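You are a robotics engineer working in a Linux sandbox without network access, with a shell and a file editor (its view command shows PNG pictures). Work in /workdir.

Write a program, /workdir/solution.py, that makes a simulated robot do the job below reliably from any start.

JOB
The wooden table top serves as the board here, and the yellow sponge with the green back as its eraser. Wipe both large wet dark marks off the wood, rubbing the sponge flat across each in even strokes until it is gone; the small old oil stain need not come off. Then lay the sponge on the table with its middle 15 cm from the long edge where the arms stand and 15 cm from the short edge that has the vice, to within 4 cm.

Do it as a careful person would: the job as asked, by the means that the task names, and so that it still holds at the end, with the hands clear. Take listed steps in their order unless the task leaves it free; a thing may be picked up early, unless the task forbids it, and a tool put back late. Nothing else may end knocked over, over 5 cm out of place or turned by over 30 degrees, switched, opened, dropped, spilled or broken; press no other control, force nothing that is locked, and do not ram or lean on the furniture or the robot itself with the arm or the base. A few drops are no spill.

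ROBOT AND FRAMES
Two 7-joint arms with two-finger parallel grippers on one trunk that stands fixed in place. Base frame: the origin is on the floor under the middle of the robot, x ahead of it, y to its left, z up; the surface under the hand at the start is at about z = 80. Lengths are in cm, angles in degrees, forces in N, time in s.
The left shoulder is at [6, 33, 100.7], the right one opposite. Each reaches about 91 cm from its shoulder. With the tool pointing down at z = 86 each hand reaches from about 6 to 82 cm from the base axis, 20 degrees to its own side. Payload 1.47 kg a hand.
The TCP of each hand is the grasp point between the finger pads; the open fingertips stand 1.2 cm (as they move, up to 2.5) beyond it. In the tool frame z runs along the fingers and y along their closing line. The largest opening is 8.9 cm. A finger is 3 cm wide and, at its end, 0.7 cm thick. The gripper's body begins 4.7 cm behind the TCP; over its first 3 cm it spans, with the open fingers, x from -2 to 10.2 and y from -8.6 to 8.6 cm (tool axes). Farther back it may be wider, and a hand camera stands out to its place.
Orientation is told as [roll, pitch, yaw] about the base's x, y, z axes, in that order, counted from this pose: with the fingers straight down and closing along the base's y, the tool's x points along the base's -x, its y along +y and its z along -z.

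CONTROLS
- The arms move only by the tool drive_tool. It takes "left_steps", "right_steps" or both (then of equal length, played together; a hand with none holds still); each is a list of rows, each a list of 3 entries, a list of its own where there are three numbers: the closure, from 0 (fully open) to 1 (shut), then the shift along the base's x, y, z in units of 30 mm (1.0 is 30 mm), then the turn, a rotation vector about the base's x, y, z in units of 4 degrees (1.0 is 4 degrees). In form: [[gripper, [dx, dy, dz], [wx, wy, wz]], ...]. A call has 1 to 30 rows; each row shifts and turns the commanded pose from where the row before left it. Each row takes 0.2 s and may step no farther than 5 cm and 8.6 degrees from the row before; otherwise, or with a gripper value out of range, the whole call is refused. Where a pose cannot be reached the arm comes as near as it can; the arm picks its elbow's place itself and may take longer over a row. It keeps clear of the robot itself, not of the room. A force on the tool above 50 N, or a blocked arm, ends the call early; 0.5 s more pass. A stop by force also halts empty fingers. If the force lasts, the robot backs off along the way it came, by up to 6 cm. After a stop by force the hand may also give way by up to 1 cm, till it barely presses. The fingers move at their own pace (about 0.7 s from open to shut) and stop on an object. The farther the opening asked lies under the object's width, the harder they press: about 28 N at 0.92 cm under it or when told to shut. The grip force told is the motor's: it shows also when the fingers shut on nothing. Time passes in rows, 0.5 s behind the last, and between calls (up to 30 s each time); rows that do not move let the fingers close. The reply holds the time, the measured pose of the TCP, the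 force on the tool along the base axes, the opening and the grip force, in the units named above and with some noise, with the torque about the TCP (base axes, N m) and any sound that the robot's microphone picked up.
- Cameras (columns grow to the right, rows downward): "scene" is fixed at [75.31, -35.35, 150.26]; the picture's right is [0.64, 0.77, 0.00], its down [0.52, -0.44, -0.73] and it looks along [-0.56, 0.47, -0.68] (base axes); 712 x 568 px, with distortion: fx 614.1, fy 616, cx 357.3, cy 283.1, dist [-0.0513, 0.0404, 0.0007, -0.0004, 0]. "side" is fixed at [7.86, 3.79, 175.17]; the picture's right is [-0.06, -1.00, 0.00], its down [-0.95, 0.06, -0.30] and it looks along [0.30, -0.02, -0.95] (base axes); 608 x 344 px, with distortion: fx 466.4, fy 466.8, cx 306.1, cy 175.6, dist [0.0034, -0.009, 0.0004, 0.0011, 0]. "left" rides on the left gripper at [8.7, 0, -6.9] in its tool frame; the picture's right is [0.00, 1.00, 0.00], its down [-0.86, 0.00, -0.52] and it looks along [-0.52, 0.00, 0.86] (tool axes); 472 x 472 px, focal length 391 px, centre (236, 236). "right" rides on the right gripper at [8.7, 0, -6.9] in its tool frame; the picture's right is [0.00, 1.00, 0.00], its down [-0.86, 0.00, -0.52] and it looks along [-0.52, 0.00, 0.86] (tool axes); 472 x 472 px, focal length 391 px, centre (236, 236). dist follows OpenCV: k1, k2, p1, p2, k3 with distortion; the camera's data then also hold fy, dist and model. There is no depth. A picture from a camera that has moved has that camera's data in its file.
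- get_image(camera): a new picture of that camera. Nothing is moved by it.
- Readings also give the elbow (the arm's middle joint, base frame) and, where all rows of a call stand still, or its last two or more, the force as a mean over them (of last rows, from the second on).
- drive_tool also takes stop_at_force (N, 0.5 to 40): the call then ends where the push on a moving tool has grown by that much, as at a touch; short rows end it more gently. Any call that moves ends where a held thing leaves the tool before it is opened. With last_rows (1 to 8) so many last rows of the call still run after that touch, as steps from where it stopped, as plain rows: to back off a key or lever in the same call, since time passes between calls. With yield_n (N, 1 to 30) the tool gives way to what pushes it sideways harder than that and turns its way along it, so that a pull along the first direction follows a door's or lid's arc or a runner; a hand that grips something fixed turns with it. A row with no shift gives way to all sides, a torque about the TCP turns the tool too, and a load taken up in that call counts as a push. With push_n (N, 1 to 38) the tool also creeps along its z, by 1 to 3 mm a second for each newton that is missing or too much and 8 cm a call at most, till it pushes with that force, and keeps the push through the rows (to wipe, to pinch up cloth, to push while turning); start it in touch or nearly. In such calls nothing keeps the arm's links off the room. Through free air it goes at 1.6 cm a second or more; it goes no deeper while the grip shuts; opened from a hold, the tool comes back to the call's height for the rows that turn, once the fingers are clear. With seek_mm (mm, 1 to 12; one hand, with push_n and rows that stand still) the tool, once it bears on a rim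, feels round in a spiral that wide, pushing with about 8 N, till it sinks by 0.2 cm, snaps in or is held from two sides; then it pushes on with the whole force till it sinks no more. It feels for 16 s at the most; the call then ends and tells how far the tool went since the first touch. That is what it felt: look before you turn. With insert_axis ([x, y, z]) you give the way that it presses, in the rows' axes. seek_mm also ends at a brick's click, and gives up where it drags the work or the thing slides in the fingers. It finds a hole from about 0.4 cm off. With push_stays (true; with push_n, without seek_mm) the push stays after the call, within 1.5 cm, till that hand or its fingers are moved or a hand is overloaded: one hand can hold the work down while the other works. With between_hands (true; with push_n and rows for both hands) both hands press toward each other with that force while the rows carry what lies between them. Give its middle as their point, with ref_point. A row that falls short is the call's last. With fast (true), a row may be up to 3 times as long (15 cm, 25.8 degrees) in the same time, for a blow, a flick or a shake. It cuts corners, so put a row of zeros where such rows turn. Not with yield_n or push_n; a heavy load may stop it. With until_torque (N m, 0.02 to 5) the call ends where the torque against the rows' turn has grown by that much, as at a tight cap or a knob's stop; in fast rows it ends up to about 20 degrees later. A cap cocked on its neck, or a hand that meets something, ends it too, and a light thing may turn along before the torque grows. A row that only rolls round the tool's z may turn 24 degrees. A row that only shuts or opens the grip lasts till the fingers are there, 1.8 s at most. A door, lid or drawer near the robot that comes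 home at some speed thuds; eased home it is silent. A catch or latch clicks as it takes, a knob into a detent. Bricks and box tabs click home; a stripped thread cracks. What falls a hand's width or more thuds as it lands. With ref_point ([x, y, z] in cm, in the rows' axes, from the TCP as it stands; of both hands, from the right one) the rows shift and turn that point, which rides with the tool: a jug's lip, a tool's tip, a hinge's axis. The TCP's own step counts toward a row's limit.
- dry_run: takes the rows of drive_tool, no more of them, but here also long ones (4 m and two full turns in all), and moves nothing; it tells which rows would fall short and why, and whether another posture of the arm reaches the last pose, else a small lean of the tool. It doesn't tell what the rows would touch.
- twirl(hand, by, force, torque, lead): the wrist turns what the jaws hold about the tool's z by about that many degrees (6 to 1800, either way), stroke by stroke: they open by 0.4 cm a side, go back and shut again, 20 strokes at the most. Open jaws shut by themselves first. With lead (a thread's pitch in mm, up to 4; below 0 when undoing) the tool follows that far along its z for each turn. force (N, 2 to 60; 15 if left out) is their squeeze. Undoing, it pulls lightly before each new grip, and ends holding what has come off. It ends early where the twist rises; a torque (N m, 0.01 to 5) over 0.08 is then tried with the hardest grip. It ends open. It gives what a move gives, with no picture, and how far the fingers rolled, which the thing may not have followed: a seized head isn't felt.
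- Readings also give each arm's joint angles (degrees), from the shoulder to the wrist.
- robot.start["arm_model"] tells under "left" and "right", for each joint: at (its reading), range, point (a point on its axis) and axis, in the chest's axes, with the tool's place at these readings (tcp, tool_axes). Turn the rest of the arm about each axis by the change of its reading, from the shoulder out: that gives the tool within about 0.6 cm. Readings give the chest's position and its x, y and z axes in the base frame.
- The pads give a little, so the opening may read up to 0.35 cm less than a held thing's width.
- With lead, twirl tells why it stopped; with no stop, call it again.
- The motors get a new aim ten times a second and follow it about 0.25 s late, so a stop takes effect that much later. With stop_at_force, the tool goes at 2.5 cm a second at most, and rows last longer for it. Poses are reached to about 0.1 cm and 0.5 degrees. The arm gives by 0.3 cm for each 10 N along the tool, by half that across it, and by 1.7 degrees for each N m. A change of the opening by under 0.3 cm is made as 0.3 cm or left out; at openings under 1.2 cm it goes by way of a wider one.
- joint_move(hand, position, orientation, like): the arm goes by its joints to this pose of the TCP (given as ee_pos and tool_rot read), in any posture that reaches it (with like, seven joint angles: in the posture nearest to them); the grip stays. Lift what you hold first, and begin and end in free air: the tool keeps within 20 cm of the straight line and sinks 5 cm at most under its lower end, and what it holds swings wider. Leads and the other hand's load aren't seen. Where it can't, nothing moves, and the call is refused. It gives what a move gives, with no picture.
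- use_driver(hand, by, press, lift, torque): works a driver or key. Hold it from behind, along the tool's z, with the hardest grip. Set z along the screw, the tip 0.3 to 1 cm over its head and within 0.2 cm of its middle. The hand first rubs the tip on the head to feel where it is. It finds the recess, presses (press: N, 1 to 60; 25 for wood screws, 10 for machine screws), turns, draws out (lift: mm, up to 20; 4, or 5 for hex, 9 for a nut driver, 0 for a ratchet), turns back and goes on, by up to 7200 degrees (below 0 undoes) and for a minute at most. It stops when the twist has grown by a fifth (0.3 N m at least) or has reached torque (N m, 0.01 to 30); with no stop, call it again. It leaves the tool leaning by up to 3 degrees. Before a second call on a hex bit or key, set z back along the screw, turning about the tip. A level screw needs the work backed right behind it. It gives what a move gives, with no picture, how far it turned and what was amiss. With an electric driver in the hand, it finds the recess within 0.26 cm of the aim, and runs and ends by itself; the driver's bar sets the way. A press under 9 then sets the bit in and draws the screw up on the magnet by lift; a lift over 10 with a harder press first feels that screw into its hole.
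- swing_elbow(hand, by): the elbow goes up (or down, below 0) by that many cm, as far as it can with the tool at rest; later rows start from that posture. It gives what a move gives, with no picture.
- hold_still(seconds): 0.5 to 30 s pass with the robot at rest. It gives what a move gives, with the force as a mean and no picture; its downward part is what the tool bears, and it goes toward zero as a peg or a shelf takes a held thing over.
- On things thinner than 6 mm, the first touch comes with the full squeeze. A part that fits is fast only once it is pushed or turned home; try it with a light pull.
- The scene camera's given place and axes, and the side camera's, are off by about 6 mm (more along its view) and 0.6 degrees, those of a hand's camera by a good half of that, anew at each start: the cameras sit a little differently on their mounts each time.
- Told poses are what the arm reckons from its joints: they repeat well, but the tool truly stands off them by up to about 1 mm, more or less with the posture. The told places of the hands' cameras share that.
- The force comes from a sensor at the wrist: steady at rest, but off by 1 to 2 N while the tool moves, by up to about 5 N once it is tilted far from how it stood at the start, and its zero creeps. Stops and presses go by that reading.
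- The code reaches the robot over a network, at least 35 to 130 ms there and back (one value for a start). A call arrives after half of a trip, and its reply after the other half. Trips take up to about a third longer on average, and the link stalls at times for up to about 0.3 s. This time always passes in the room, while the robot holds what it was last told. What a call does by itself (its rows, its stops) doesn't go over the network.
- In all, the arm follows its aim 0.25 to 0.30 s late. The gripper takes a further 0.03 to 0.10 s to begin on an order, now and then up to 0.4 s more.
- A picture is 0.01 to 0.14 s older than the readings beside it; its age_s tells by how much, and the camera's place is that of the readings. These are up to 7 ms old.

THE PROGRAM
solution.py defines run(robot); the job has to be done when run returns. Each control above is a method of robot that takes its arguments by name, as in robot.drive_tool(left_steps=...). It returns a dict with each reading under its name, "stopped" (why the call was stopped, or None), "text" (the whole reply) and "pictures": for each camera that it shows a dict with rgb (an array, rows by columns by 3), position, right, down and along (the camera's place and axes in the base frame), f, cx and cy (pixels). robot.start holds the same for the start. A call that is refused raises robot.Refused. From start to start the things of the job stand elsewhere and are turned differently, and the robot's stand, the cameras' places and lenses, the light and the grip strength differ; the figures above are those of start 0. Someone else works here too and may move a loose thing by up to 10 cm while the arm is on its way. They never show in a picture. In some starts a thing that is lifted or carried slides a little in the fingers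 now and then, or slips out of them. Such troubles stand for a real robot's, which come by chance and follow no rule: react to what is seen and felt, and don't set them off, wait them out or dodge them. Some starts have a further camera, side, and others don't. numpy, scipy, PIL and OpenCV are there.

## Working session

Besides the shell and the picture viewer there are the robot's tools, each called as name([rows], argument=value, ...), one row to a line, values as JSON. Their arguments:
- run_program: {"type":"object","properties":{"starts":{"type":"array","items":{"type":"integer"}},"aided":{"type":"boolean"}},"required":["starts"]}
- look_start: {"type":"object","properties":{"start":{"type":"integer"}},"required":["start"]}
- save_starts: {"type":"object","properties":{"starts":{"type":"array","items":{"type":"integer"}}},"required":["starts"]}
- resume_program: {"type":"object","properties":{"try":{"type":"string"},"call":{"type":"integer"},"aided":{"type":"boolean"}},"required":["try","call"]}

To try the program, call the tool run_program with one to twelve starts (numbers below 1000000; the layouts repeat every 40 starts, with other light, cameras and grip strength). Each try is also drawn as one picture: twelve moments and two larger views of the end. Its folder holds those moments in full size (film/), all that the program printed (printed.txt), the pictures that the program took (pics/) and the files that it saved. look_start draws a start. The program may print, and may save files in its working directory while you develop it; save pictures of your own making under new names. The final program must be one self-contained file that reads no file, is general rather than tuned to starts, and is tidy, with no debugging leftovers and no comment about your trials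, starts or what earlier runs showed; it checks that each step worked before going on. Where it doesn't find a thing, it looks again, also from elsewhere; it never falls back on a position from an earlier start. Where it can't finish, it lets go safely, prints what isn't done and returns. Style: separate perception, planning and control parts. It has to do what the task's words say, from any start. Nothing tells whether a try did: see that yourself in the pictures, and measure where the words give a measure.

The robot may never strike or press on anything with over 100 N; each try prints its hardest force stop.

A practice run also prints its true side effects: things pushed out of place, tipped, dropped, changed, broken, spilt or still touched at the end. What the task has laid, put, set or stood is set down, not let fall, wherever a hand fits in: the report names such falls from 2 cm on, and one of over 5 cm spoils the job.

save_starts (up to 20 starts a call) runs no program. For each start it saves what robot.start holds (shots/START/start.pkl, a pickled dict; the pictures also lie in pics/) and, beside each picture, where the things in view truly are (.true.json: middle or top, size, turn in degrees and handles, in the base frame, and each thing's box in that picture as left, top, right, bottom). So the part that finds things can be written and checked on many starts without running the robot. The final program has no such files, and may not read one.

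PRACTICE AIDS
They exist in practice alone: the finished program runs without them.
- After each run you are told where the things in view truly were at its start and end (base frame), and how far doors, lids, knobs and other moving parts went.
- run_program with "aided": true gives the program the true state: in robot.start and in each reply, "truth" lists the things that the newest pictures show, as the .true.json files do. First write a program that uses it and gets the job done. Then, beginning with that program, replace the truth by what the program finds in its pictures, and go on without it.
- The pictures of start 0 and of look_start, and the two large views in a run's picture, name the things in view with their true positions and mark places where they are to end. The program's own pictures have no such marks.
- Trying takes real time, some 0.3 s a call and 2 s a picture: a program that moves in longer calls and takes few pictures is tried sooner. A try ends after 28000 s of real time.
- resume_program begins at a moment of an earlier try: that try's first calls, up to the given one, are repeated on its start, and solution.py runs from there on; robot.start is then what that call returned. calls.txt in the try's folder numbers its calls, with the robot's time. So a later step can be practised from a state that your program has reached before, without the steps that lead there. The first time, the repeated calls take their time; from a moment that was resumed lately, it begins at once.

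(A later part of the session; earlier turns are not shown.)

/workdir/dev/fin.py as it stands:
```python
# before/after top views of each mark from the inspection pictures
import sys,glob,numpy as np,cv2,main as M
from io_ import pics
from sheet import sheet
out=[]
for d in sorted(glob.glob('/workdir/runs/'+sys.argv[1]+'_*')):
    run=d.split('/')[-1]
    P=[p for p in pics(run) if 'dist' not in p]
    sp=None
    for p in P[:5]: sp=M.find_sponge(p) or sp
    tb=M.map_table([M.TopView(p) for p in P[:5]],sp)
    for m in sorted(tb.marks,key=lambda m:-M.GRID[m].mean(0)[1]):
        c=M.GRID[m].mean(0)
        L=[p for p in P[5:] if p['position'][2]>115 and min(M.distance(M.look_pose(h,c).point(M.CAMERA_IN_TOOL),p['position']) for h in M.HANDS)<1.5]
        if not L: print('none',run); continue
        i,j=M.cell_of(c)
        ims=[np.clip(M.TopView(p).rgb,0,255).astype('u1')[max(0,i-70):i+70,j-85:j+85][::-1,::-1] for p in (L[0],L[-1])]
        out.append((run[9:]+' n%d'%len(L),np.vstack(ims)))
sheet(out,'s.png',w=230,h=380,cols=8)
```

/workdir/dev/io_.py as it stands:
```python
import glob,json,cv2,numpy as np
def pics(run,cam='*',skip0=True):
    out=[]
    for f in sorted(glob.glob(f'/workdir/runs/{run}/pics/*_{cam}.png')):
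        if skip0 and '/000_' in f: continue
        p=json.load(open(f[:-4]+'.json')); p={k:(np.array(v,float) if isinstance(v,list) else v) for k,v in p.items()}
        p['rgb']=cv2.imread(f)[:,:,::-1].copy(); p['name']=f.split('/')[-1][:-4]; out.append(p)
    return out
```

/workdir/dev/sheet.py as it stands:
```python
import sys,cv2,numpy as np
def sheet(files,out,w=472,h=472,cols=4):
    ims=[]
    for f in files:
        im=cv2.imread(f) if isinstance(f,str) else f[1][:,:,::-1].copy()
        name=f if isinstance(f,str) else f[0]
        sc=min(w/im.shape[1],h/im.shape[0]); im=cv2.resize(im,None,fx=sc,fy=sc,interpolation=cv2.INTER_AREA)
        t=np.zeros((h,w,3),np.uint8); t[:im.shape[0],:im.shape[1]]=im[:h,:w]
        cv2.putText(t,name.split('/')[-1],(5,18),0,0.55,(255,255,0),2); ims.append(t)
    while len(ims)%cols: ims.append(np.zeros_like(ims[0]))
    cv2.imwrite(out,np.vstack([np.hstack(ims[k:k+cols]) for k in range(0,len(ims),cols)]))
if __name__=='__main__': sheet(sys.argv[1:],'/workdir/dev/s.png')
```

```bash
cd /workdir; cp dev/main.py dev/main_v5.py; cp dev/main.py solution.py; sed -n 1,56p solution.py; awk '/^class Job/{p=1} p' solution.py | sed -n 60,175p; grep -n -i -E "start [0-9]|trial|debug|open\(|truth|TODO" solution.py
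```

```text
"""Wipe two wet marks off a wooden table with a sponge, then lay the sponge near its corner.

Lengths are in cm, angles in degrees and forces in N, all in the robot's base frame.
"""
import itertools
import math
from dataclasses import dataclass, field, replace

import cv2
import numpy as np
from scipy import ndimage
from scipy.spatial.transform import Rotation

# The job
TABLE_Z = 80.0
SPONGE_LENGTH, SPONGE_WIDTH, SPONGE_HEIGHT = 9.0, 6.0, 3.2
MARK_COUNT = 2
MARK_AREA = (25.0, 300.0)       # cm^2; the oil stain and the knots are smaller
DROP_RANGE = 16.0               # from a mark's middle, as far as the strokes may push a drop
GOAL_FROM_EDGES = 15.0
GOAL_TOLERANCE = 2.0            # half of what the job allows

# The robot
HANDS = ("left", "right")
SIDE = {"left": 1, "right": -1}
SHOULDER = {hand: np.array([6.0, 33.0 * SIDE[hand], 100.7]) for hand in HANDS}
ARM_REACH = 63.5                # from shoulder to wrist, a little short of straight
WRIST_BEHIND_TCP, WRIST_OFF_AXIS = 24.7, 7.6
MAX_TWIST = 150.0               # of the last joint
CAMERA_IN_TOOL = np.array([8.7, 0.0, -6.9])
FINGERTIP_DEPTH = 2.3           # beyond the TCP, when shut on the sponge
FINGER_WIDTH, FINGERTIP_SPAN, KNUCKLE_SPAN = 4.0, 10.5, 14.0    # when open, with some play
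FINGER_ROWS = 0.62              # the fingers show below this part of a hand's picture
FINGERS_DOWN = Rotation.from_matrix(np.diag([-1.0, 1.0, -1.0]))
ROW_SHIFT_UNIT, ROW_TURN_UNIT, ROW_MAX_TURN, ROWS_PER_CALL = 3.0, 4.0, 8.0, 30

# How the work is done
OPEN, READY, GRIP, NARROW = 0.0, 0.1, 0.56, 0.78        # closures
FREE_STEP, CARRY_STEP, STROKE_STEP, FEEL_STEP = 4.0, 2.0, 1.2, 0.5   # cm a row
HOVER_Z, APPROACH_Z = TABLE_Z + 18.0, TABLE_Z + 11.0
LOOK_HEIGHT = 40.0
TIP_HEIGHT = 1.1                                        # over the table, when taking the sponge
GRASP_Z = TABLE_Z + TIP_HEIGHT + FINGERTIP_DEPTH
CARRY_Z = GRASP_Z + 3.6
TURNING_ROOM, PASSING_ROOM = 13.0, 7.0                  # between the TCP and bulky things
HOLD_FORCE, TOUCH_FORCE, DRAG_FORCE, WIPE_FORCE, BLOCK_FORCE = 1.5, 4.0, 6.0, 8.0, 10.0
MAX_SLIDE, MAX_OFF_CENTRE = 35.0, 70.0                  # pixels; about 45 make a centimetre
MAX_ROUNDS, MAX_STEPS = 6, 40
SURVEYS = (
    {"right": [(46, -22), (70, -12)], "left": [(70, 22), (48, 4), (40, 28)]},
    {"right": [(38, -48), (62, -42), (58, -4), (36, -8)], "left": [(58, 30), (34, 12), (30, 44)]},
)


class Trouble(Exception):
    """The job cannot go on."""
        for hint in self.sponge_hints():
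            for _ in range(2):
                if hint is None:
                    break
                picture = self.look_at("left" if hint[1] > 0 else "right", hint)
                sponge = find_sponge(picture)
                if sponge is not None:
                    self.sponge = sponge
                    return
                hint = find_green_spot(picture)
        raise Trouble("the sponge was not found lying with its green back up")

    # Freeing a sponge that lies too far away or too close to other things

    def reach_down(self, closure, tip_height):
        """The arm whose fingertips have come down at the sponge; None if something stopped them."""
        hand, pose = plan_reach(self.sponge, tip_height)
        arm = self.arms[hand]
        self.park(other(hand))
        arm.closure = closure
        arm.travel(above(hand, pose, HOVER_Z))
        if arm.move(above(hand, pose, APPROACH_Z), CARRY_STEP) and arm.feel_down(pose):
            return arm
        arm.rise()
        return None

    def drag_by_sides(self, shift):
        arm = self.reach_down(READY, TIP_HEIGHT)
        if arm is None:
            return False
        arm.set_fingers(GRIP)
        arm.move(arm.pose.shifted(shift).at(arm.pose.z + 0.4), STROKE_STEP)
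        arm.release()
        return True

    def drag_by_back(self, shift):
        arm = self.reach_down(NARROW, SPONGE_HEIGHT + 1.0)
        if arm is None:
            return False
        touched = not arm.feel_down(arm.pose.at(arm.pose.z - 2.5), DRAG_FORCE)
        if touched:
            arm.drive(arm.rows_by([*shift, 0.0], FEEL_STEP))
        arm.rise()
        return touched

    def look_and_free(self, blocked=False):
        """Look for a sponge that could not be taken; if it has not moved, draw it elsewhere."""
        expected = self.sponge.centre
        self.search_sponge()
        if distance(self.sponge.centre, expected) > 1.5:
            return
        shift = plan_drag(self.sponge, self.table)
        sides_free = not blocked and fingers_have_room(self.sponge, self.table)
        if (sides_free and self.drag_by_sides(shift)) or self.drag_by_back(shift):
            self.sponge = self.sponge.shifted(shift)

    # Taking, carrying and setting down the sponge

    def aim(self, hand):
        """Look at the sponge from close above: the grasp, or None if it has to be planned anew."""
        arm, expected = self.arms[hand], self.sponge
        self.park(other(hand))
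        arm.closure = READY
        arm.travel(above(hand, plan_grasp(hand, expected, self.table), HOVER_Z))
        sponge = find_sponge(arm.picture())
        if sponge is None:
            self.look_and_free()
            return None
        self.sponge = sponge
        moved = distance(sponge.centre, expected.centre) > 2.5
        return None if moved else plan_grasp(hand, sponge, self.table)

    def grip(self, hand, grasp):
        """Shut the fingers, and lift the sponge if they have it by its middle."""
        arm = self.arms[hand]
        arm.set_fingers(GRIP)
        picture = arm.picture()
        self.holder, self.edge = hand, held_edge(picture)
        column, row, _ = project(picture, grasp.point([SPONGE_LENGTH / 2, 0.0, 0.4]))
        if distance(self.edge, (column, row)) > MAX_OFF_CENTRE:
            self.let_go()
        else:
            self.lift()

    def pick_up(self, hand):
        """Try once to take the sponge, looking again at each stage of the way down."""
        arm, grasp = self.arms[hand], self.aim(hand)
        if grasp is None:
            return
        if (arm.move(above(hand, grasp, HOVER_Z - 3.0))
                and arm.move(above(hand, grasp, APPROACH_Z), CARRY_STEP)
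                and still_in_place(arm.picture(), self.sponge) and arm.feel_down(grasp)):
            self.grip(hand, grasp)
        else:
            arm.rise()
            self.look_and_free(blocked=True)

    def check_grip(self):
        arm = self.arms[self.holder]
        if not arm.gripping or distance(held_edge(arm.picture()), self.edge) > MAX_SLIDE:
            raise BadGrip

    def move_sponge(self, pose):
        arm = self.arms[self.holder]
        arrived = arm.move(pose.at(CARRY_Z), CARRY_STEP)
        if not arm.gripping or (not arrived and (arm.reply["stopped"] or arm.blocked)):
            raise BadGrip

    def lift(self):
        self.move_sponge(self.arms[self.holder].pose)

    def carry_to(self, xy):
        """Carry the sponge low and level over the table to the place."""
        start = self.arms[self.holder].pose
        self.move_sponge(replace(start, xy=turning_point(self.table, start.xy, xy)))
        self.move_sponge(work_pose(self.table, xy))
```

run_program(starts=[20,21,22,23,24,25,26,27,28,29,30,31])

```text
start 20: the program ran to its end; ended at 318 s after 112 calls; force stops 0; side effects: none; picture: runs/013_start20/film.png
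truly, at the start (base frame, cm): sponge middle [41.6, -12.7, 81.6]; wooden table top top [67.5, -45.0, 80.0], turned -90.0 degrees; vice jaw middle [62.0, 32.0, 87.0], slid to -0.0 (shut 0.0, open 8.0); twenty-two millimetre spanner middle [53.8, -33.9, 80.4], turned -88.0 degrees; blue padlock shackle middle [63.2, -7.1, 80.9], slid to 0.01 (shut 0.0, open 0.9); blue padlock middle [66.2, -5.8, 80.9], turned -65.0 degrees; blue padlock key middle [68.1, -5.0, 80.9], turned -65.0 degrees; vice screw bar middle [62.0, 39.5, 84.6], turned to -0.0 degrees (shut 0.0, open 200.0); small padlock shackle middle [69.6, -43.2, 84.4], slid to 0.01 (shut 0.0, open 0.8); small padlock middle [69.6, -43.2, 81.6], turned 145.0 degrees
truly, at the end (base frame, cm): sponge middle [38.5, 18.4, 81.6]
truly, parts that move: vice jaw slides from 0 (shut) to 80 (open) mm: -0 at the start, -0 to -0 on the way, -0 at the end; blue padlock shackle slides from 0 (shut) to 9 (open) mm: 0.1 at the start, 0.1 to 0.1 on the way, 0.1 at the end; vice screw bar turns from 0 (shut) to 200 (open) degrees: -0 at the start, -0 to -0 on the way, -0 at the end; small padlock shackle slides from 0 (shut) to 8 (open) mm: 0.1 at the start, 0.1 to 0.1 on the way, 0.1 at the end; hasp turns from 0 (shut) to 175 (open) degrees: 0 at the start, 0 to 0 on the way, 0 at the end; green padlock shackle slides from 0 (shut) to 8 (open) mm: 0.1 at the start, 0.1 to 0.1 on the way, 0.1 at the end; wooden box lid turns from 0 (shut) to 105 (open) degrees: -0 at the start, -0 to -0 on the way, -0 at the end
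Done: both marks are wiped off and the sponge lies on its place.

start 21: the program ran to its end; ended at 317 s after 115 calls; force stops 0; side effects: none; picture: runs/013_start21/film.png
truly, at the start (base frame, cm): sponge middle [55.7, -10.4, 81.6]; twenty-two millimetre spanner middle [58.8, -28.9, 80.4], turned -88.0 degrees; vice jaw middle [67.0, 37.0, 87.0], slid to -0.0 (shut 0.0, open 8.0); blue padlock shackle middle [68.2, -2.1, 80.9], slid to 0.01 (shut 0.0, open 0.9); blue padlock middle [71.2, -0.8, 80.9], turned -65.0 degrees; blue padlock key middle [73.1, 0.0, 80.9], turned -65.0 degrees; vice screw bar middle [67.0, 44.5, 84.6], turned to -0.0 degrees (shut 0.0, open 200.0)
truly, at the end (base frame, cm): sponge middle [44.0, 23.3, 81.6]; wooden table top top [72.5, -40.0, 80.0], turned -90.0 degrees; twenty-four millimetre spanner middle [59.6, -56.5, 80.5], turned 91.0 degrees
truly, parts that move: vice jaw slides from 0 (shut) to 80 (open) mm: -0 at the start, -0 to -0 on the way, -0 at the end; blue padlock shackle slides from 0 (shut) to 9 (open) mm: 0.1 at the start, 0.1 to 0.1 on the way, 0.1 at the end; vice screw bar turns from 0 (shut) to 200 (open) degrees: -0 at the start, -0 to -0 on the way, -0 at the end; hasp turns from 0 (shut) to 175 (open) degrees: 0 at the start, 0 to 0 on the way, 0 at the end; green padlock shackle slides from 0 (shut) to 8 (open) mm: 0.1 at the start, 0.1 to 0.1 on the way, 0.1 at the end
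Done: both marks are wiped off and the sponge lies on its place.

start 22: the program ran to its end; ended at 308 s after 109 calls; force stops 0; side effects: none; picture: runs/013_start22/film.png
truly, at the start (base frame, cm): sponge middle [62.9, -9.3, 81.6]; wooden table top top [72.5, -45.0, 80.0], turned -90.0 degrees; vice jaw middle [67.0, 32.0, 87.0], slid to -0.0 (shut 0.0, open 8.0); twenty-two millimetre spanner middle [58.8, -33.9, 80.4], turned -88.0 degrees
truly, at the end (base frame, cm): sponge middle [43.9, 17.7, 81.6]; wooden table top top [72.5, -45.0, 80.0], turned -90.0 degrees; twenty-four millimetre spanner middle [59.6, -61.5, 80.5], turned 91.0 degrees
truly, parts that move: vice jaw slides from 0 (shut) to 80 (open) mm: -0 at the start, -0 to -0 on the way, -0 at the end; blue padlock shackle slides from 0 (shut) to 9 (open) mm: 0.1 at the start, 0.1 to 0.1 on the way, 0.1 at the end; small padlock shackle slides from 0 (shut) to 8 (open) mm: 0.1 at the start, 0.1 to 0.1 on the way, 0.1 at the end; vice screw bar turns from 0 (shut) to 200 (open) degrees: -0 at the start, -0 to -0 on the way, -0 at the end
Done: both marks are wiped off and the sponge lies on its place.

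start 23: the program ran to its end; ended at 310 s after 112 calls; force stops 0; side effects: none; picture: runs/013_start23/film.png
truly, at the start (base frame, cm): sponge middle [50.9, -7.0, 81.6]; twenty-two millimetre spanner middle [53.8, -28.9, 80.4], turned -88.0 degrees; vice jaw middle [62.0, 37.0, 87.0], slid to -0.0 (shut 0.0, open 8.0); blue padlock shackle middle [63.2, -2.1, 80.9], slid to 0.01 (shut 0.0, open 0.9); vice screw bar middle [62.0, 44.5, 84.6], turned to -0.0 degrees (shut 0.0, open 200.0); small padlock middle [69.6, -38.2, 81.6], turned 145.0 degrees; blue padlock middle [66.2, -0.8, 80.9], turned -65.0 degrees; blue padlock key middle [68.1, 0.0, 80.9], turned -65.0 degrees; twenty-four millimetre spanner middle [54.6, -56.5, 80.5], turned 91.0 degrees; seventeen millimetre spanner middle [77.1, -29.3, 80.3], turned -109.0 degrees
truly, at the end (base frame, cm): sponge middle [39.0, 22.8, 81.6]
truly, parts that move: vice jaw slides from 0 (shut) to 80 (open) mm: -0 at the start, -0 to -0 on the way, -0 at the end; blue padlock shackle slides from 0 (shut) to 9 (open) mm: 0.1 at the start, 0.1 to 0.1 on the way, 0.1 at the end; vice screw bar turns from 0 (shut) to 200 (open) degrees: -0 at the start, -0 to -0 on the way, -0 at the end; hasp turns from 0 (shut) to 175 (open) degrees: 0 at the start, 0 to 0 on the way, 0 at the end; green padlock shackle slides from 0 (shut) to 8 (open) mm: 0.1 at the start, 0.1 to 0.1 on the way, 0.1 at the end; wooden box lid turns from 0 (shut) to 105 (open) degrees: -0 at the start, -0 to -0 on the way, -0 at the end
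Done: both marks are wiped off and the sponge lies on its place.

start 24: the program ran to its end; ended at 324 s after 128 calls; force stops 0; side effects: none; picture: runs/013_start24/film.png
truly, at the start (base frame, cm): sponge middle [65.2, 11.4, 81.6]; wooden table top top [72.5, -40.0, 80.0], turned -90.0 degrees; twenty-two millimetre spanner middle [58.8, -28.9, 80.4], turned -88.0 degrees; blue padlock shackle middle [68.2, -2.1, 80.9], slid to 0.01 (shut 0.0, open 0.9); blue padlock middle [71.2, -0.8, 80.9], turned -65.0 degrees; blue padlock key middle [73.1, 0.0, 80.9], turned -65.0 degrees; small padlock shackle middle [74.6, -38.2, 84.4], slid to 0.01 (shut 0.0, open 0.8); vice jaw middle [67.0, 37.0, 87.0], slid to -0.0 (shut 0.0, open 8.0); small padlock middle [74.6, -38.2, 81.6], turned 145.0 degrees
truly, at the end (base frame, cm): sponge middle [44.1, 22.9, 81.6]; wooden table top top [72.5, -40.0, 80.0], turned -90.0 degrees; twenty-four millimetre spanner middle [59.6, -56.5, 80.5], turned 91.0 degrees
truly, parts that move: blue padlock shackle slides from 0 (shut) to 9 (open) mm: 0.1 at the start, 0.1 to 0.1 on the way, 0.1 at the end; small padlock shackle slides from 0 (shut) to 8 (open) mm: 0.1 at the start, 0.1 to 0.1 on the way, 0.1 at the end; vice jaw slides from 0 (shut) to 80 (open) mm: -0 at the start, -0 to -0 on the way, -0 at the end; vice screw bar turns from 0 (shut) to 200 (open) degrees: -0 at the start, -0 to -0 on the way, -0 at the end
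Done: both marks are wiped off and the sponge lies on its place.

start 25: the program ran to its end; ended at 320 s after 109 calls; force stops 0; side effects: none; picture: runs/013_start25/film.png
truly, at the start (base frame, cm): sponge middle [53.0, 3.3, 81.6]; wooden table top top [67.5, -45.0, 80.0], turned -90.0 degrees; vice jaw middle [62.0, 32.0, 87.0], slid to -0.0 (shut 0.0, open 8.0); blue padlock shackle middle [63.2, -7.1, 80.9], slid to 0.01 (shut 0.0, open 0.9); blue padlock middle [66.2, -5.8, 80.9], turned -65.0 degrees; vice screw bar middle [62.0, 39.5, 84.6], turned to -0.0 degrees (shut 0.0, open 200.0); blue padlock key middle [68.1, -5.0, 80.9], turned -65.0 degrees; twenty-two millimetre spanner middle [53.8, -33.9, 80.4], turned -88.0 degrees
truly, at the end (base frame, cm): sponge middle [39.6, 18.0, 81.6]; twenty-four millimetre spanner middle [54.6, -61.5, 80.5], turned 91.0 degrees
truly, parts that move: vice jaw slides from 0 (shut) to 80 (open) mm: -0 at the start, -0 to -0 on the way, -0 at the end; blue padlock shackle slides from 0 (shut) to 9 (open) mm: 0.1 at the start, 0.1 to 0.1 on the way, 0.1 at the end; vice screw bar turns from 0 (shut) to 200 (open) degrees: -0 at the start, -0 to -0 on the way, -0 at the end
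Done: both marks are wiped off and the sponge lies on its place.

start 26: the program ran to its end; ended at 313 s after 111 calls; force stops 0; side effects: none; picture: runs/013_start26/film.png
truly, at the start (base frame, cm): sponge middle [57.7, -10.5, 81.6]; wooden table top top [67.5, -40.0, 80.0], turned -90.0 degrees; twenty-two millimetre spanner middle [53.8, -28.9, 80.4], turned -88.0 degrees; vice jaw middle [62.0, 37.0, 87.0], slid to -0.0 (shut 0.0, open 8.0); blue padlock shackle middle [63.2, -2.1, 80.9], slid to 0.01 (shut 0.0, open 0.9); blue padlock middle [66.2, -0.8, 80.9], turned -65.0 degrees; blue padlock key middle [68.1, 0.0, 80.9], turned -65.0 degrees; vice screw bar middle [62.0, 44.5, 84.6], turned to -0.0 degrees (shut 0.0, open 200.0); small padlock shackle middle [69.6, -38.2, 84.4], slid to 0.01 (shut 0.0, open 0.8); small padlock middle [69.6, -38.2, 81.6], turned 145.0 degrees; seventeen millimetre spanner middle [77.1, -29.3, 80.3], turned -109.0 degrees; big padlock key middle [81.0, -8.1, 80.1], turned 20.0 degrees
truly, at the end (base frame, cm): sponge middle [38.5, 23.6, 81.6]; wooden table top top [67.5, -40.0, 80.0], turned -90.0 degrees; twenty-four millimetre spanner middle [54.6, -56.5, 80.5], turned 91.0 degrees; large lock nut middle [57.0, -75.5, 81.3], turned -90.0 degrees; vice screw bar middle [62.0, 44.5, 84.6], turned to -0.0 degrees (shut 0.0, open 200.0)
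truly, parts that move: vice jaw slides from 0 (shut) to 80 (open) mm: -0 at the start, -0 to -0 on the way, -0 at the end; blue padlock shackle slides from 0 (shut) to 9 (open) mm: 0.1 at the start, 0.1 to 0.1 on the way, 0.1 at the end; vice screw bar turns from 0 (shut) to 200 (open) degrees: -0 at the start, -0 to -0 on the way, -0 at the end; small padlock shackle slides from 0 (shut) to 8 (open) mm: 0.1 at the start, 0.1 to 0.1 on the way, 0.1 at the end; hasp turns from 0 (shut) to 175 (open) degrees: 0 at the start, 0 to 0 on the way, 0 at the end; green padlock shackle slides from 0 (shut) to 8 (open) mm: 0.1 at the start, 0.1 to 0.1 on the way, 0.1 at the end; wooden box lid turns from 0 (shut) to 105 (open) degrees: -0 at the start, -0 to -0 on the way, -0 at the end
Done: both marks are wiped off and the sponge lies on its place.

start 27: the program ran to its end; ended at 316 s after 114 calls; force stops 0; side effects: none; picture: runs/013_start27/film.png
truly, at the start (base frame, cm): sponge middle [52.9, 12.4, 81.6]; vice jaw middle [67.0, 32.0, 87.0], slid to -0.0 (shut 0.0, open 8.0); vice screw bar middle [67.0, 39.5, 84.6], turned to -0.0 degrees (shut 0.0, open 200.0); twenty-two millimetre spanner middle [58.8, -33.9, 80.4], turned -88.0 degrees; blue padlock shackle middle [68.2, -7.1, 80.9], slid to 0.01 (shut 0.0, open 0.9)
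truly, at the end (base frame, cm): sponge middle [43.9, 18.0, 81.6]
truly, parts that move: vice jaw slides from 0 (shut) to 80 (open) mm: -0 at the start, -0 to -0 on the way, -0 at the end; vice screw bar turns from 0 (shut) to 200 (open) degrees: -0 at the start, -0 to -0 on the way, -0 at the end; blue padlock shackle slides from 0 (shut) to 9 (open) mm: 0.1 at the start, 0.1 to 0.1 on the way, 0.1 at the end; hasp turns from 0 (shut) to 175 (open) degrees: 0 at the start, 0 to 0 on the way, 0 at the end; green padlock shackle slides from 0 (shut) to 8 (open) mm: 0.1 at the start, 0.1 to 0.1 on the way, 0.1 at the end
Done: both marks are wiped off and the sponge lies on its place.

start 28: the program ran to its end; ended at 345 s after 142 calls; force stops 0; side effects: none; picture: runs/013_start28/film.png
truly, at the start (base frame, cm): sponge middle [61.0, 11.5, 81.6]; wooden table top top [72.5, -35.0, 80.0], turned -90.0 degrees; vice jaw middle [67.0, 42.0, 87.0], slid to -0.0 (shut 0.0, open 8.0); twenty-two millimetre spanner middle [58.8, -23.9, 80.4], turned -88.0 degrees; blue padlock shackle middle [68.2, 2.9, 80.9], slid to 0.01 (shut 0.0, open 0.9); blue padlock middle [71.2, 4.2, 80.9], turned -65.0 degrees; vice screw bar middle [67.0, 49.5, 84.6], turned to -0.0 degrees (shut 0.0, open 200.0); blue padlock key middle [73.1, 5.0, 80.9], turned -65.0 degrees; small padlock shackle middle [74.6, -33.2, 84.4], slid to 0.01 (shut 0.0, open 0.8); small padlock middle [74.6, -33.2, 81.6], turned 145.0 degrees
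truly, at the end (base frame, cm): sponge middle [43.6, 28.2, 81.6]; wooden table top top [72.5, -35.0, 80.0], turned -90.0 degrees
truly, parts that move: vice jaw slides from 0 (shut) to 80 (open) mm: -0 at the start, -0 to -0 on the way, -0 at the end; blue padlock shackle slides from 0 (shut) to 9 (open) mm: 0.1 at the start, 0.1 to 0.1 on the way, 0.1 at the end; vice screw bar turns from 0 (shut) to 200 (open) degrees: -0 at the start, -0 to -0 on the way, -0 at the end; small padlock shackle slides from 0 (shut) to 8 (open) mm: 0.1 at the start, 0.1 to 0.1 on the way, 0.1 at the end; hasp turns from 0 (shut) to 175 (open) degrees: 0 at the start, 0 to 0 on the way, 0 at the end; green padlock shackle slides from 0 (shut) to 8 (open) mm: 0.1 at the start, 0.1 to 0.1 on the way, 0.1 at the end; wooden box lid turns from 0 (shut) to 105 (open) degrees: -0 at the start, -0 to -0 on the way, -0 at the end
Done: both marks are wiped off and the sponge lies on its place.

start 29: the program ran to its end; ended at 290 s after 104 calls; force stops 0; side effects: none; picture: runs/013_start29/film.png
truly, at the start (base frame, cm): sponge middle [61.1, 9.3, 81.6]; blue padlock shackle middle [63.2, -2.1, 80.9], slid to 0.01 (shut 0.0, open 0.9); twenty-two millimetre spanner middle [53.8, -28.9, 80.4], turned -88.0 degrees; blue padlock middle [66.2, -0.8, 80.9], turned -65.0 degrees; blue padlock key middle [68.1, 0.0, 80.9], turned -65.0 degrees; vice jaw middle [62.0, 37.0, 87.0], slid to -0.0 (shut 0.0, open 8.0); big padlock key middle [81.0, -8.1, 80.1], turned 20.0 degrees; seventeen millimetre spanner middle [77.1, -29.3, 80.3], turned -109.0 degrees
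truly, at the end (base frame, cm): sponge middle [39.4, 23.0, 81.6]; twenty-four millimetre spanner middle [54.6, -56.5, 80.5], turned 91.0 degrees; large lock nut middle [57.0, -75.5, 81.3], turned -90.0 degrees; vice screw bar middle [62.0, 44.5, 84.6], turned to -0.0 degrees (shut 0.0, open 200.0)
truly, parts that move: blue padlock shackle slides from 0 (shut) to 9 (open) mm: 0.1 at the start, 0.1 to 0.1 on the way, 0.1 at the end; vice jaw slides from 0 (shut) to 80 (open) mm: -0 at the start, -0 to -0 on the way, -0 at the end; vice screw bar turns from 0 (shut) to 200 (open) degrees: -0 at the start, -0 to -0 on the way, -0 at the end; hasp turns from 0 (shut) to 175 (open) degrees: 0 at the start, 0 to 0 on the way, 0 at the end; green padlock shackle slides from 0 (shut) to 8 (open) mm: 0.1 at the start, 0.1 to 0.1 on the way, 0.1 at the end; wooden box lid turns from 0 (shut) to 105 (open) degrees: -0 at the start, -0 to -0 on the way, -0 at the end
Done: both marks are wiped off and the sponge lies on its place.

start 30: the program ran to its end; ended at 322 s after 129 calls; force stops 0; side effects: none; picture: runs/013_start30/film.png
truly, at the start (base frame, cm): sponge middle [66.9, 14.0, 81.6]; wooden table top top [67.5, -40.0, 80.0], turned -90.0 degrees; twenty-two millimetre spanner middle [53.8, -28.9, 80.4], turned -88.0 degrees; blue padlock shackle middle [63.2, -2.1, 80.9], slid to 0.01 (shut 0.0, open 0.9); vice jaw middle [62.0, 37.0, 87.0], slid to -0.0 (shut 0.0, open 8.0); blue padlock middle [66.2, -0.8, 80.9], turned -65.0 degrees; blue padlock key middle [68.1, 0.0, 80.9], turned -65.0 degrees; vice screw bar middle [62.0, 44.5, 84.6], turned to -0.0 degrees (shut 0.0, open 200.0); small padlock shackle middle [69.6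, -38.2, 84.4], slid to 0.01 (shut 0.0, open 0.8); small padlock middle [69.6, -38.2, 81.6], turned 145.0 degrees; big padlock key middle [81.0, -8.1, 80.1], turned 20.0 degrees; seventeen millimetre spanner middle [77.1, -29.3, 80.3], turned -109.0 degrees
truly, at the end (base frame, cm): sponge middle [39.0, 22.9, 81.6]; wooden table top top [67.5, -40.0, 80.0], turned -90.0 degrees; twenty-four millimetre spanner middle [54.6, -56.5, 80.5], turned 91.0 degrees
truly, parts that move: blue padlock shackle slides from 0 (shut) to 9 (open) mm: 0.1 at the start, 0.1 to 0.1 on the way, 0.1 at the end; vice jaw slides from 0 (shut) to 80 (open) mm: -0 at the start, -0 to -0 on the way, -0 at the end; vice screw bar turns from 0 (shut) to 200 (open) degrees: -0 at the start, -0 to -0 on the way, -0 at the end; small padlock shackle slides from 0 (shut) to 8 (open) mm: 0.1 at the start, 0.1 to 0.1 on the way, 0.1 at the end; hasp turns from 0 (shut) to 175 (open) degrees: 0 at the start, 0 to 0 on the way, 0 at the end; green padlock shackle slides from 0 (shut) to 8 (open) mm: 0.1 at the start, 0.1 to 0.1 on the way, 0.1 at the end; wooden box lid turns from 0 (shut) to 105 (open) degrees: -0 at the start, -0 to -0 on the way, -0 at the end; big padlock shackle slides from 0 (shut) to 11 (open) mm: 0.1 at the start, 0.1 to 0.1 on the way, 0.1 at the end
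Done: both marks are wiped off and the sponge lies on its place.

start 31: the program ran to its end; ended at 317 s after 111 calls; force stops 0; side effects: none; picture: runs/013_start31/film.png
truly, at the start (base frame, cm): sponge middle [44.7, 15.5, 81.6]; twenty-two millimetre spanner middle [48.8, -28.9, 80.4], turned -88.0 degrees; vice jaw middle [57.0, 37.0, 87.0], slid to -0.0 (shut 0.0, open 8.0); blue padlock shackle middle [58.2, -2.1, 80.9], slid to 0.01 (shut 0.0, open 0.9); blue padlock middle [61.2, -0.8, 80.9], turned -65.0 degrees; blue padlock key middle [63.1, 0.0, 80.9], turned -65.0 degrees; small padlock middle [64.6, -38.2, 81.6], turned 145.0 degrees; seventeen millimetre spanner middle [72.1, -29.3, 80.3], turned -109.0 degrees; big padlock key middle [76.0, -8.1, 80.1], turned 20.0 degrees; small padlock key middle [78.9, -13.2, 80.1], turned -20.0 degrees
truly, at the end (base frame, cm): sponge middle [35.2, 22.6, 81.6]; twenty-four millimetre spanner middle [49.6, -56.5, 80.5], turned 91.0 degrees; large lock nut middle [52.0, -75.5, 81.3], turned -90.0 degrees; vice jaw middle [57.0, 37.0, 87.0], slid to -0.0 (shut 0.0, open 8.0)
truly, parts that move: vice jaw slides from 0 (shut) to 80 (open) mm: -0 at the start, -0 to -0 on the way, -0 at the end; blue padlock shackle slides from 0 (shut) to 9 (open) mm: 0.1 at the start, 0.1 to 0.1 on the way, 0.1 at the end; small padlock shackle slides from 0 (shut) to 8 (open) mm: 0.1 at the start, 0.1 to 0.1 on the way, 0.1 at the end; vice screw bar turns from 0 (shut) to 200 (open) degrees: -0 at the start, -0 to -0 on the way, -0 at the end; big padlock shackle slides from 0 (shut) to 11 (open) mm: 0.1 at the start, 0.1 to 0.1 on the way, 0.1 at the end
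Done: both marks are wiped off and the sponge lies on its place.
```

```bash
cd /workdir; cmp solution.py dev/main.py && echo same; python3 dev/fin.py 013; grep -c . runs/013_start28/calls.txt; sed -n 1,200p runs/013_start28/calls.txt | cut -c1-110 | sed -n '14,40p'
```

```text
same
142
14 30.9 s get_image
15 32.8 s drive_tool
16 33.9 s drive_tool
17 34.0 s get_image
18 37.9 s drive_tool
19 39.1 s drive_tool
20 39.2 s get_image
21 40.2 s drive_tool
22 43.9 s drive_tool
23 48.8 s drive_tool
24 48.8 s get_image
25 53.8 s drive_tool
26 55.7 s drive_tool
27 55.7 s get_image
28 58.1 s drive_tool
29 60.3 s drive_tool
30 64.7 s drive_tool
31 69.1 s drive_tool
32 70.5 s drive_tool
33 75.0 s drive_tool
34 79.4 s drive_tool
35 80.8 s drive_tool
36 85.2 s drive_tool
37 89.6 s drive_tool
38 90.7 s drive_tool
39 91.5 s drive_tool
40 93.7 s drive_toolTraceback (most recent call last):
  File "/workdir/dev/fin.py", line 11, in <module>
    tb=M.map_table([M.TopView(p) for p in P[:5]],sp)
  File "/workdir/dev/main.py", line 337, in map_table
    under_sponge = grown(sponge.outline(), 1.0)
                         ^^^^^^^^^^^^^^
AttributeError: 'NoneType' object has no attribute 'outline'
```

View /workdir/s.png

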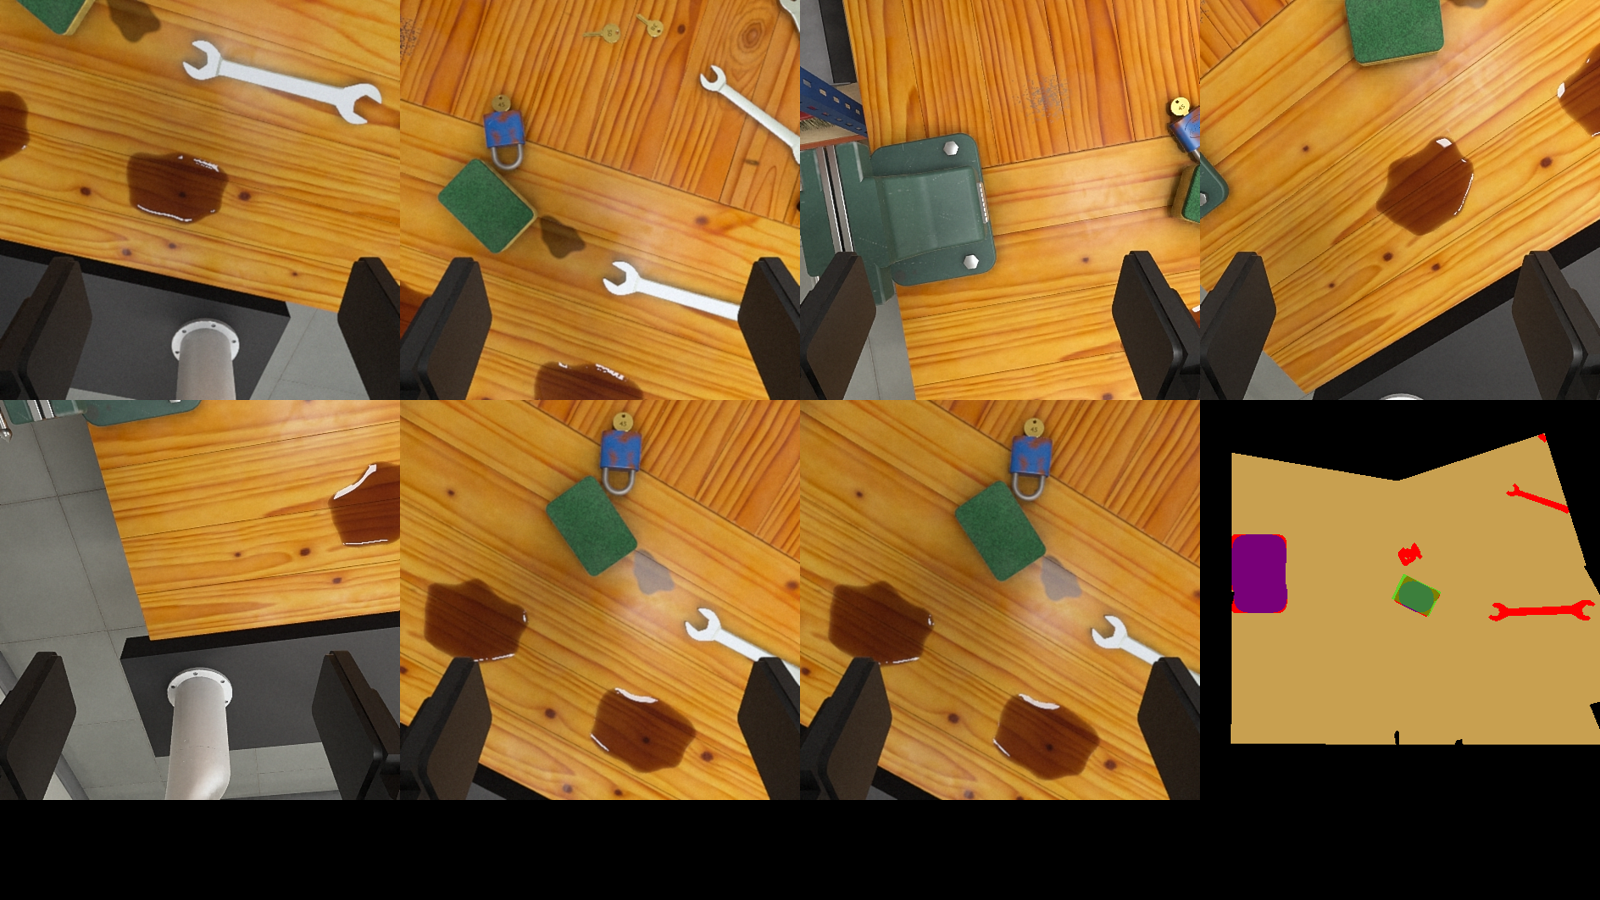

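```bash
cd /workdir; sed -i 's/    tb=M.map_table(\[M.TopView(p) for p in P\[:5\]\],sp)/    for p in P[5:8]: sp=sp or M.find_sponge(p)\n    tb=M.map_table([M.TopView(p) for p in P[:5]],sp)/' dev/fin.py; rm s.png; python3 dev/fin.py 013; for d in runs/013_*; do echo $d $(ls $d/pics | grep -c png) $(ls $d/pics | grep png | sed -n '5,$p' | sed 's/_\(.\).*/\1/' | tr '\n' ' '); done
```

```text
runs/013_start20 25 004r 007r 011l 013l 015l 020r 023r 027r 032l 036r 058l 062r 081l 086l 090r 107l 111r 128l 133r 137r 142l
runs/013_start21 28 004r 007r 011l 013l 016l 018s 019s 021r 024r 027r 031r 036l 041r 061l 065r 084l 089l 093r 110l 114r 133l 136r 141r 145l
runs/013_start22 25 004r 007r 011l 013l 016l 020r 023r 027r 033l 037r 057l 061r 079l 084l 088r 106l 110r 127l 130r 134r 139l
runs/013_start23 25 004r 007r 011l 013l 016l 020r 023r 027r 032l 036r 058l 062r 082l 087l 091r 108l 112r 129l 134r 138r 143l
runs/013_start24 29 004r 007r 011l 013l 016l 018l 022l 026l 031r 035l 056r 060l 079r 086l 091r 095r 098r 104l 108r 125l 129r 146l 150r 155r 159l
runs/013_start25 25 004r 007r 011l 014l 016l 020r 024r 028r 034l 038r 059l 063r 081l 086l 090r 107l 111r 128l 131r 136r 140l
runs/013_start26 25 004r 007r 011l 013l 015l 019r 023r 027r 032l 036r 058l 062r 081l 086l 090r 108l 111r 128l 133r 137r 142l
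runs/013_start27 25 004r 007r 011l 013l 015l 020r 023r 027r 033l 037r 060l 064r 084l 089l 093r 110l 114r 131l 136r 140r 145l
runs/013_start28 33 004r 007r 011l 013l 016l 018l 022l 026l 031r 035l 056r 060l 079r 086l 091r 095r 098r 104l 108r 125l 129r 145l 152r 157l 160l 163l 166l 171l 174l
runs/013_start29 25 004r 007r 011l 013l 016l 020r 023r 027r 032l 036r 052l 056r 071l 077l 081r 099l 103r 120l 125r 129r 134l
runs/013_start30 29 004r 007r 011l 013l 015l 018l 021l 025l 031r 035l 056r 060l 079r 086l 091r 094r 098r 104l 108r 125l 129r 146l 150r 155r 159l
runs/013_start31 25 004r 007r 011l 013l 015l 020r 023r 027r 033l 037r 058l 062r 080l 085l 089r 106l 110r 127l 132r 136r 141l
```

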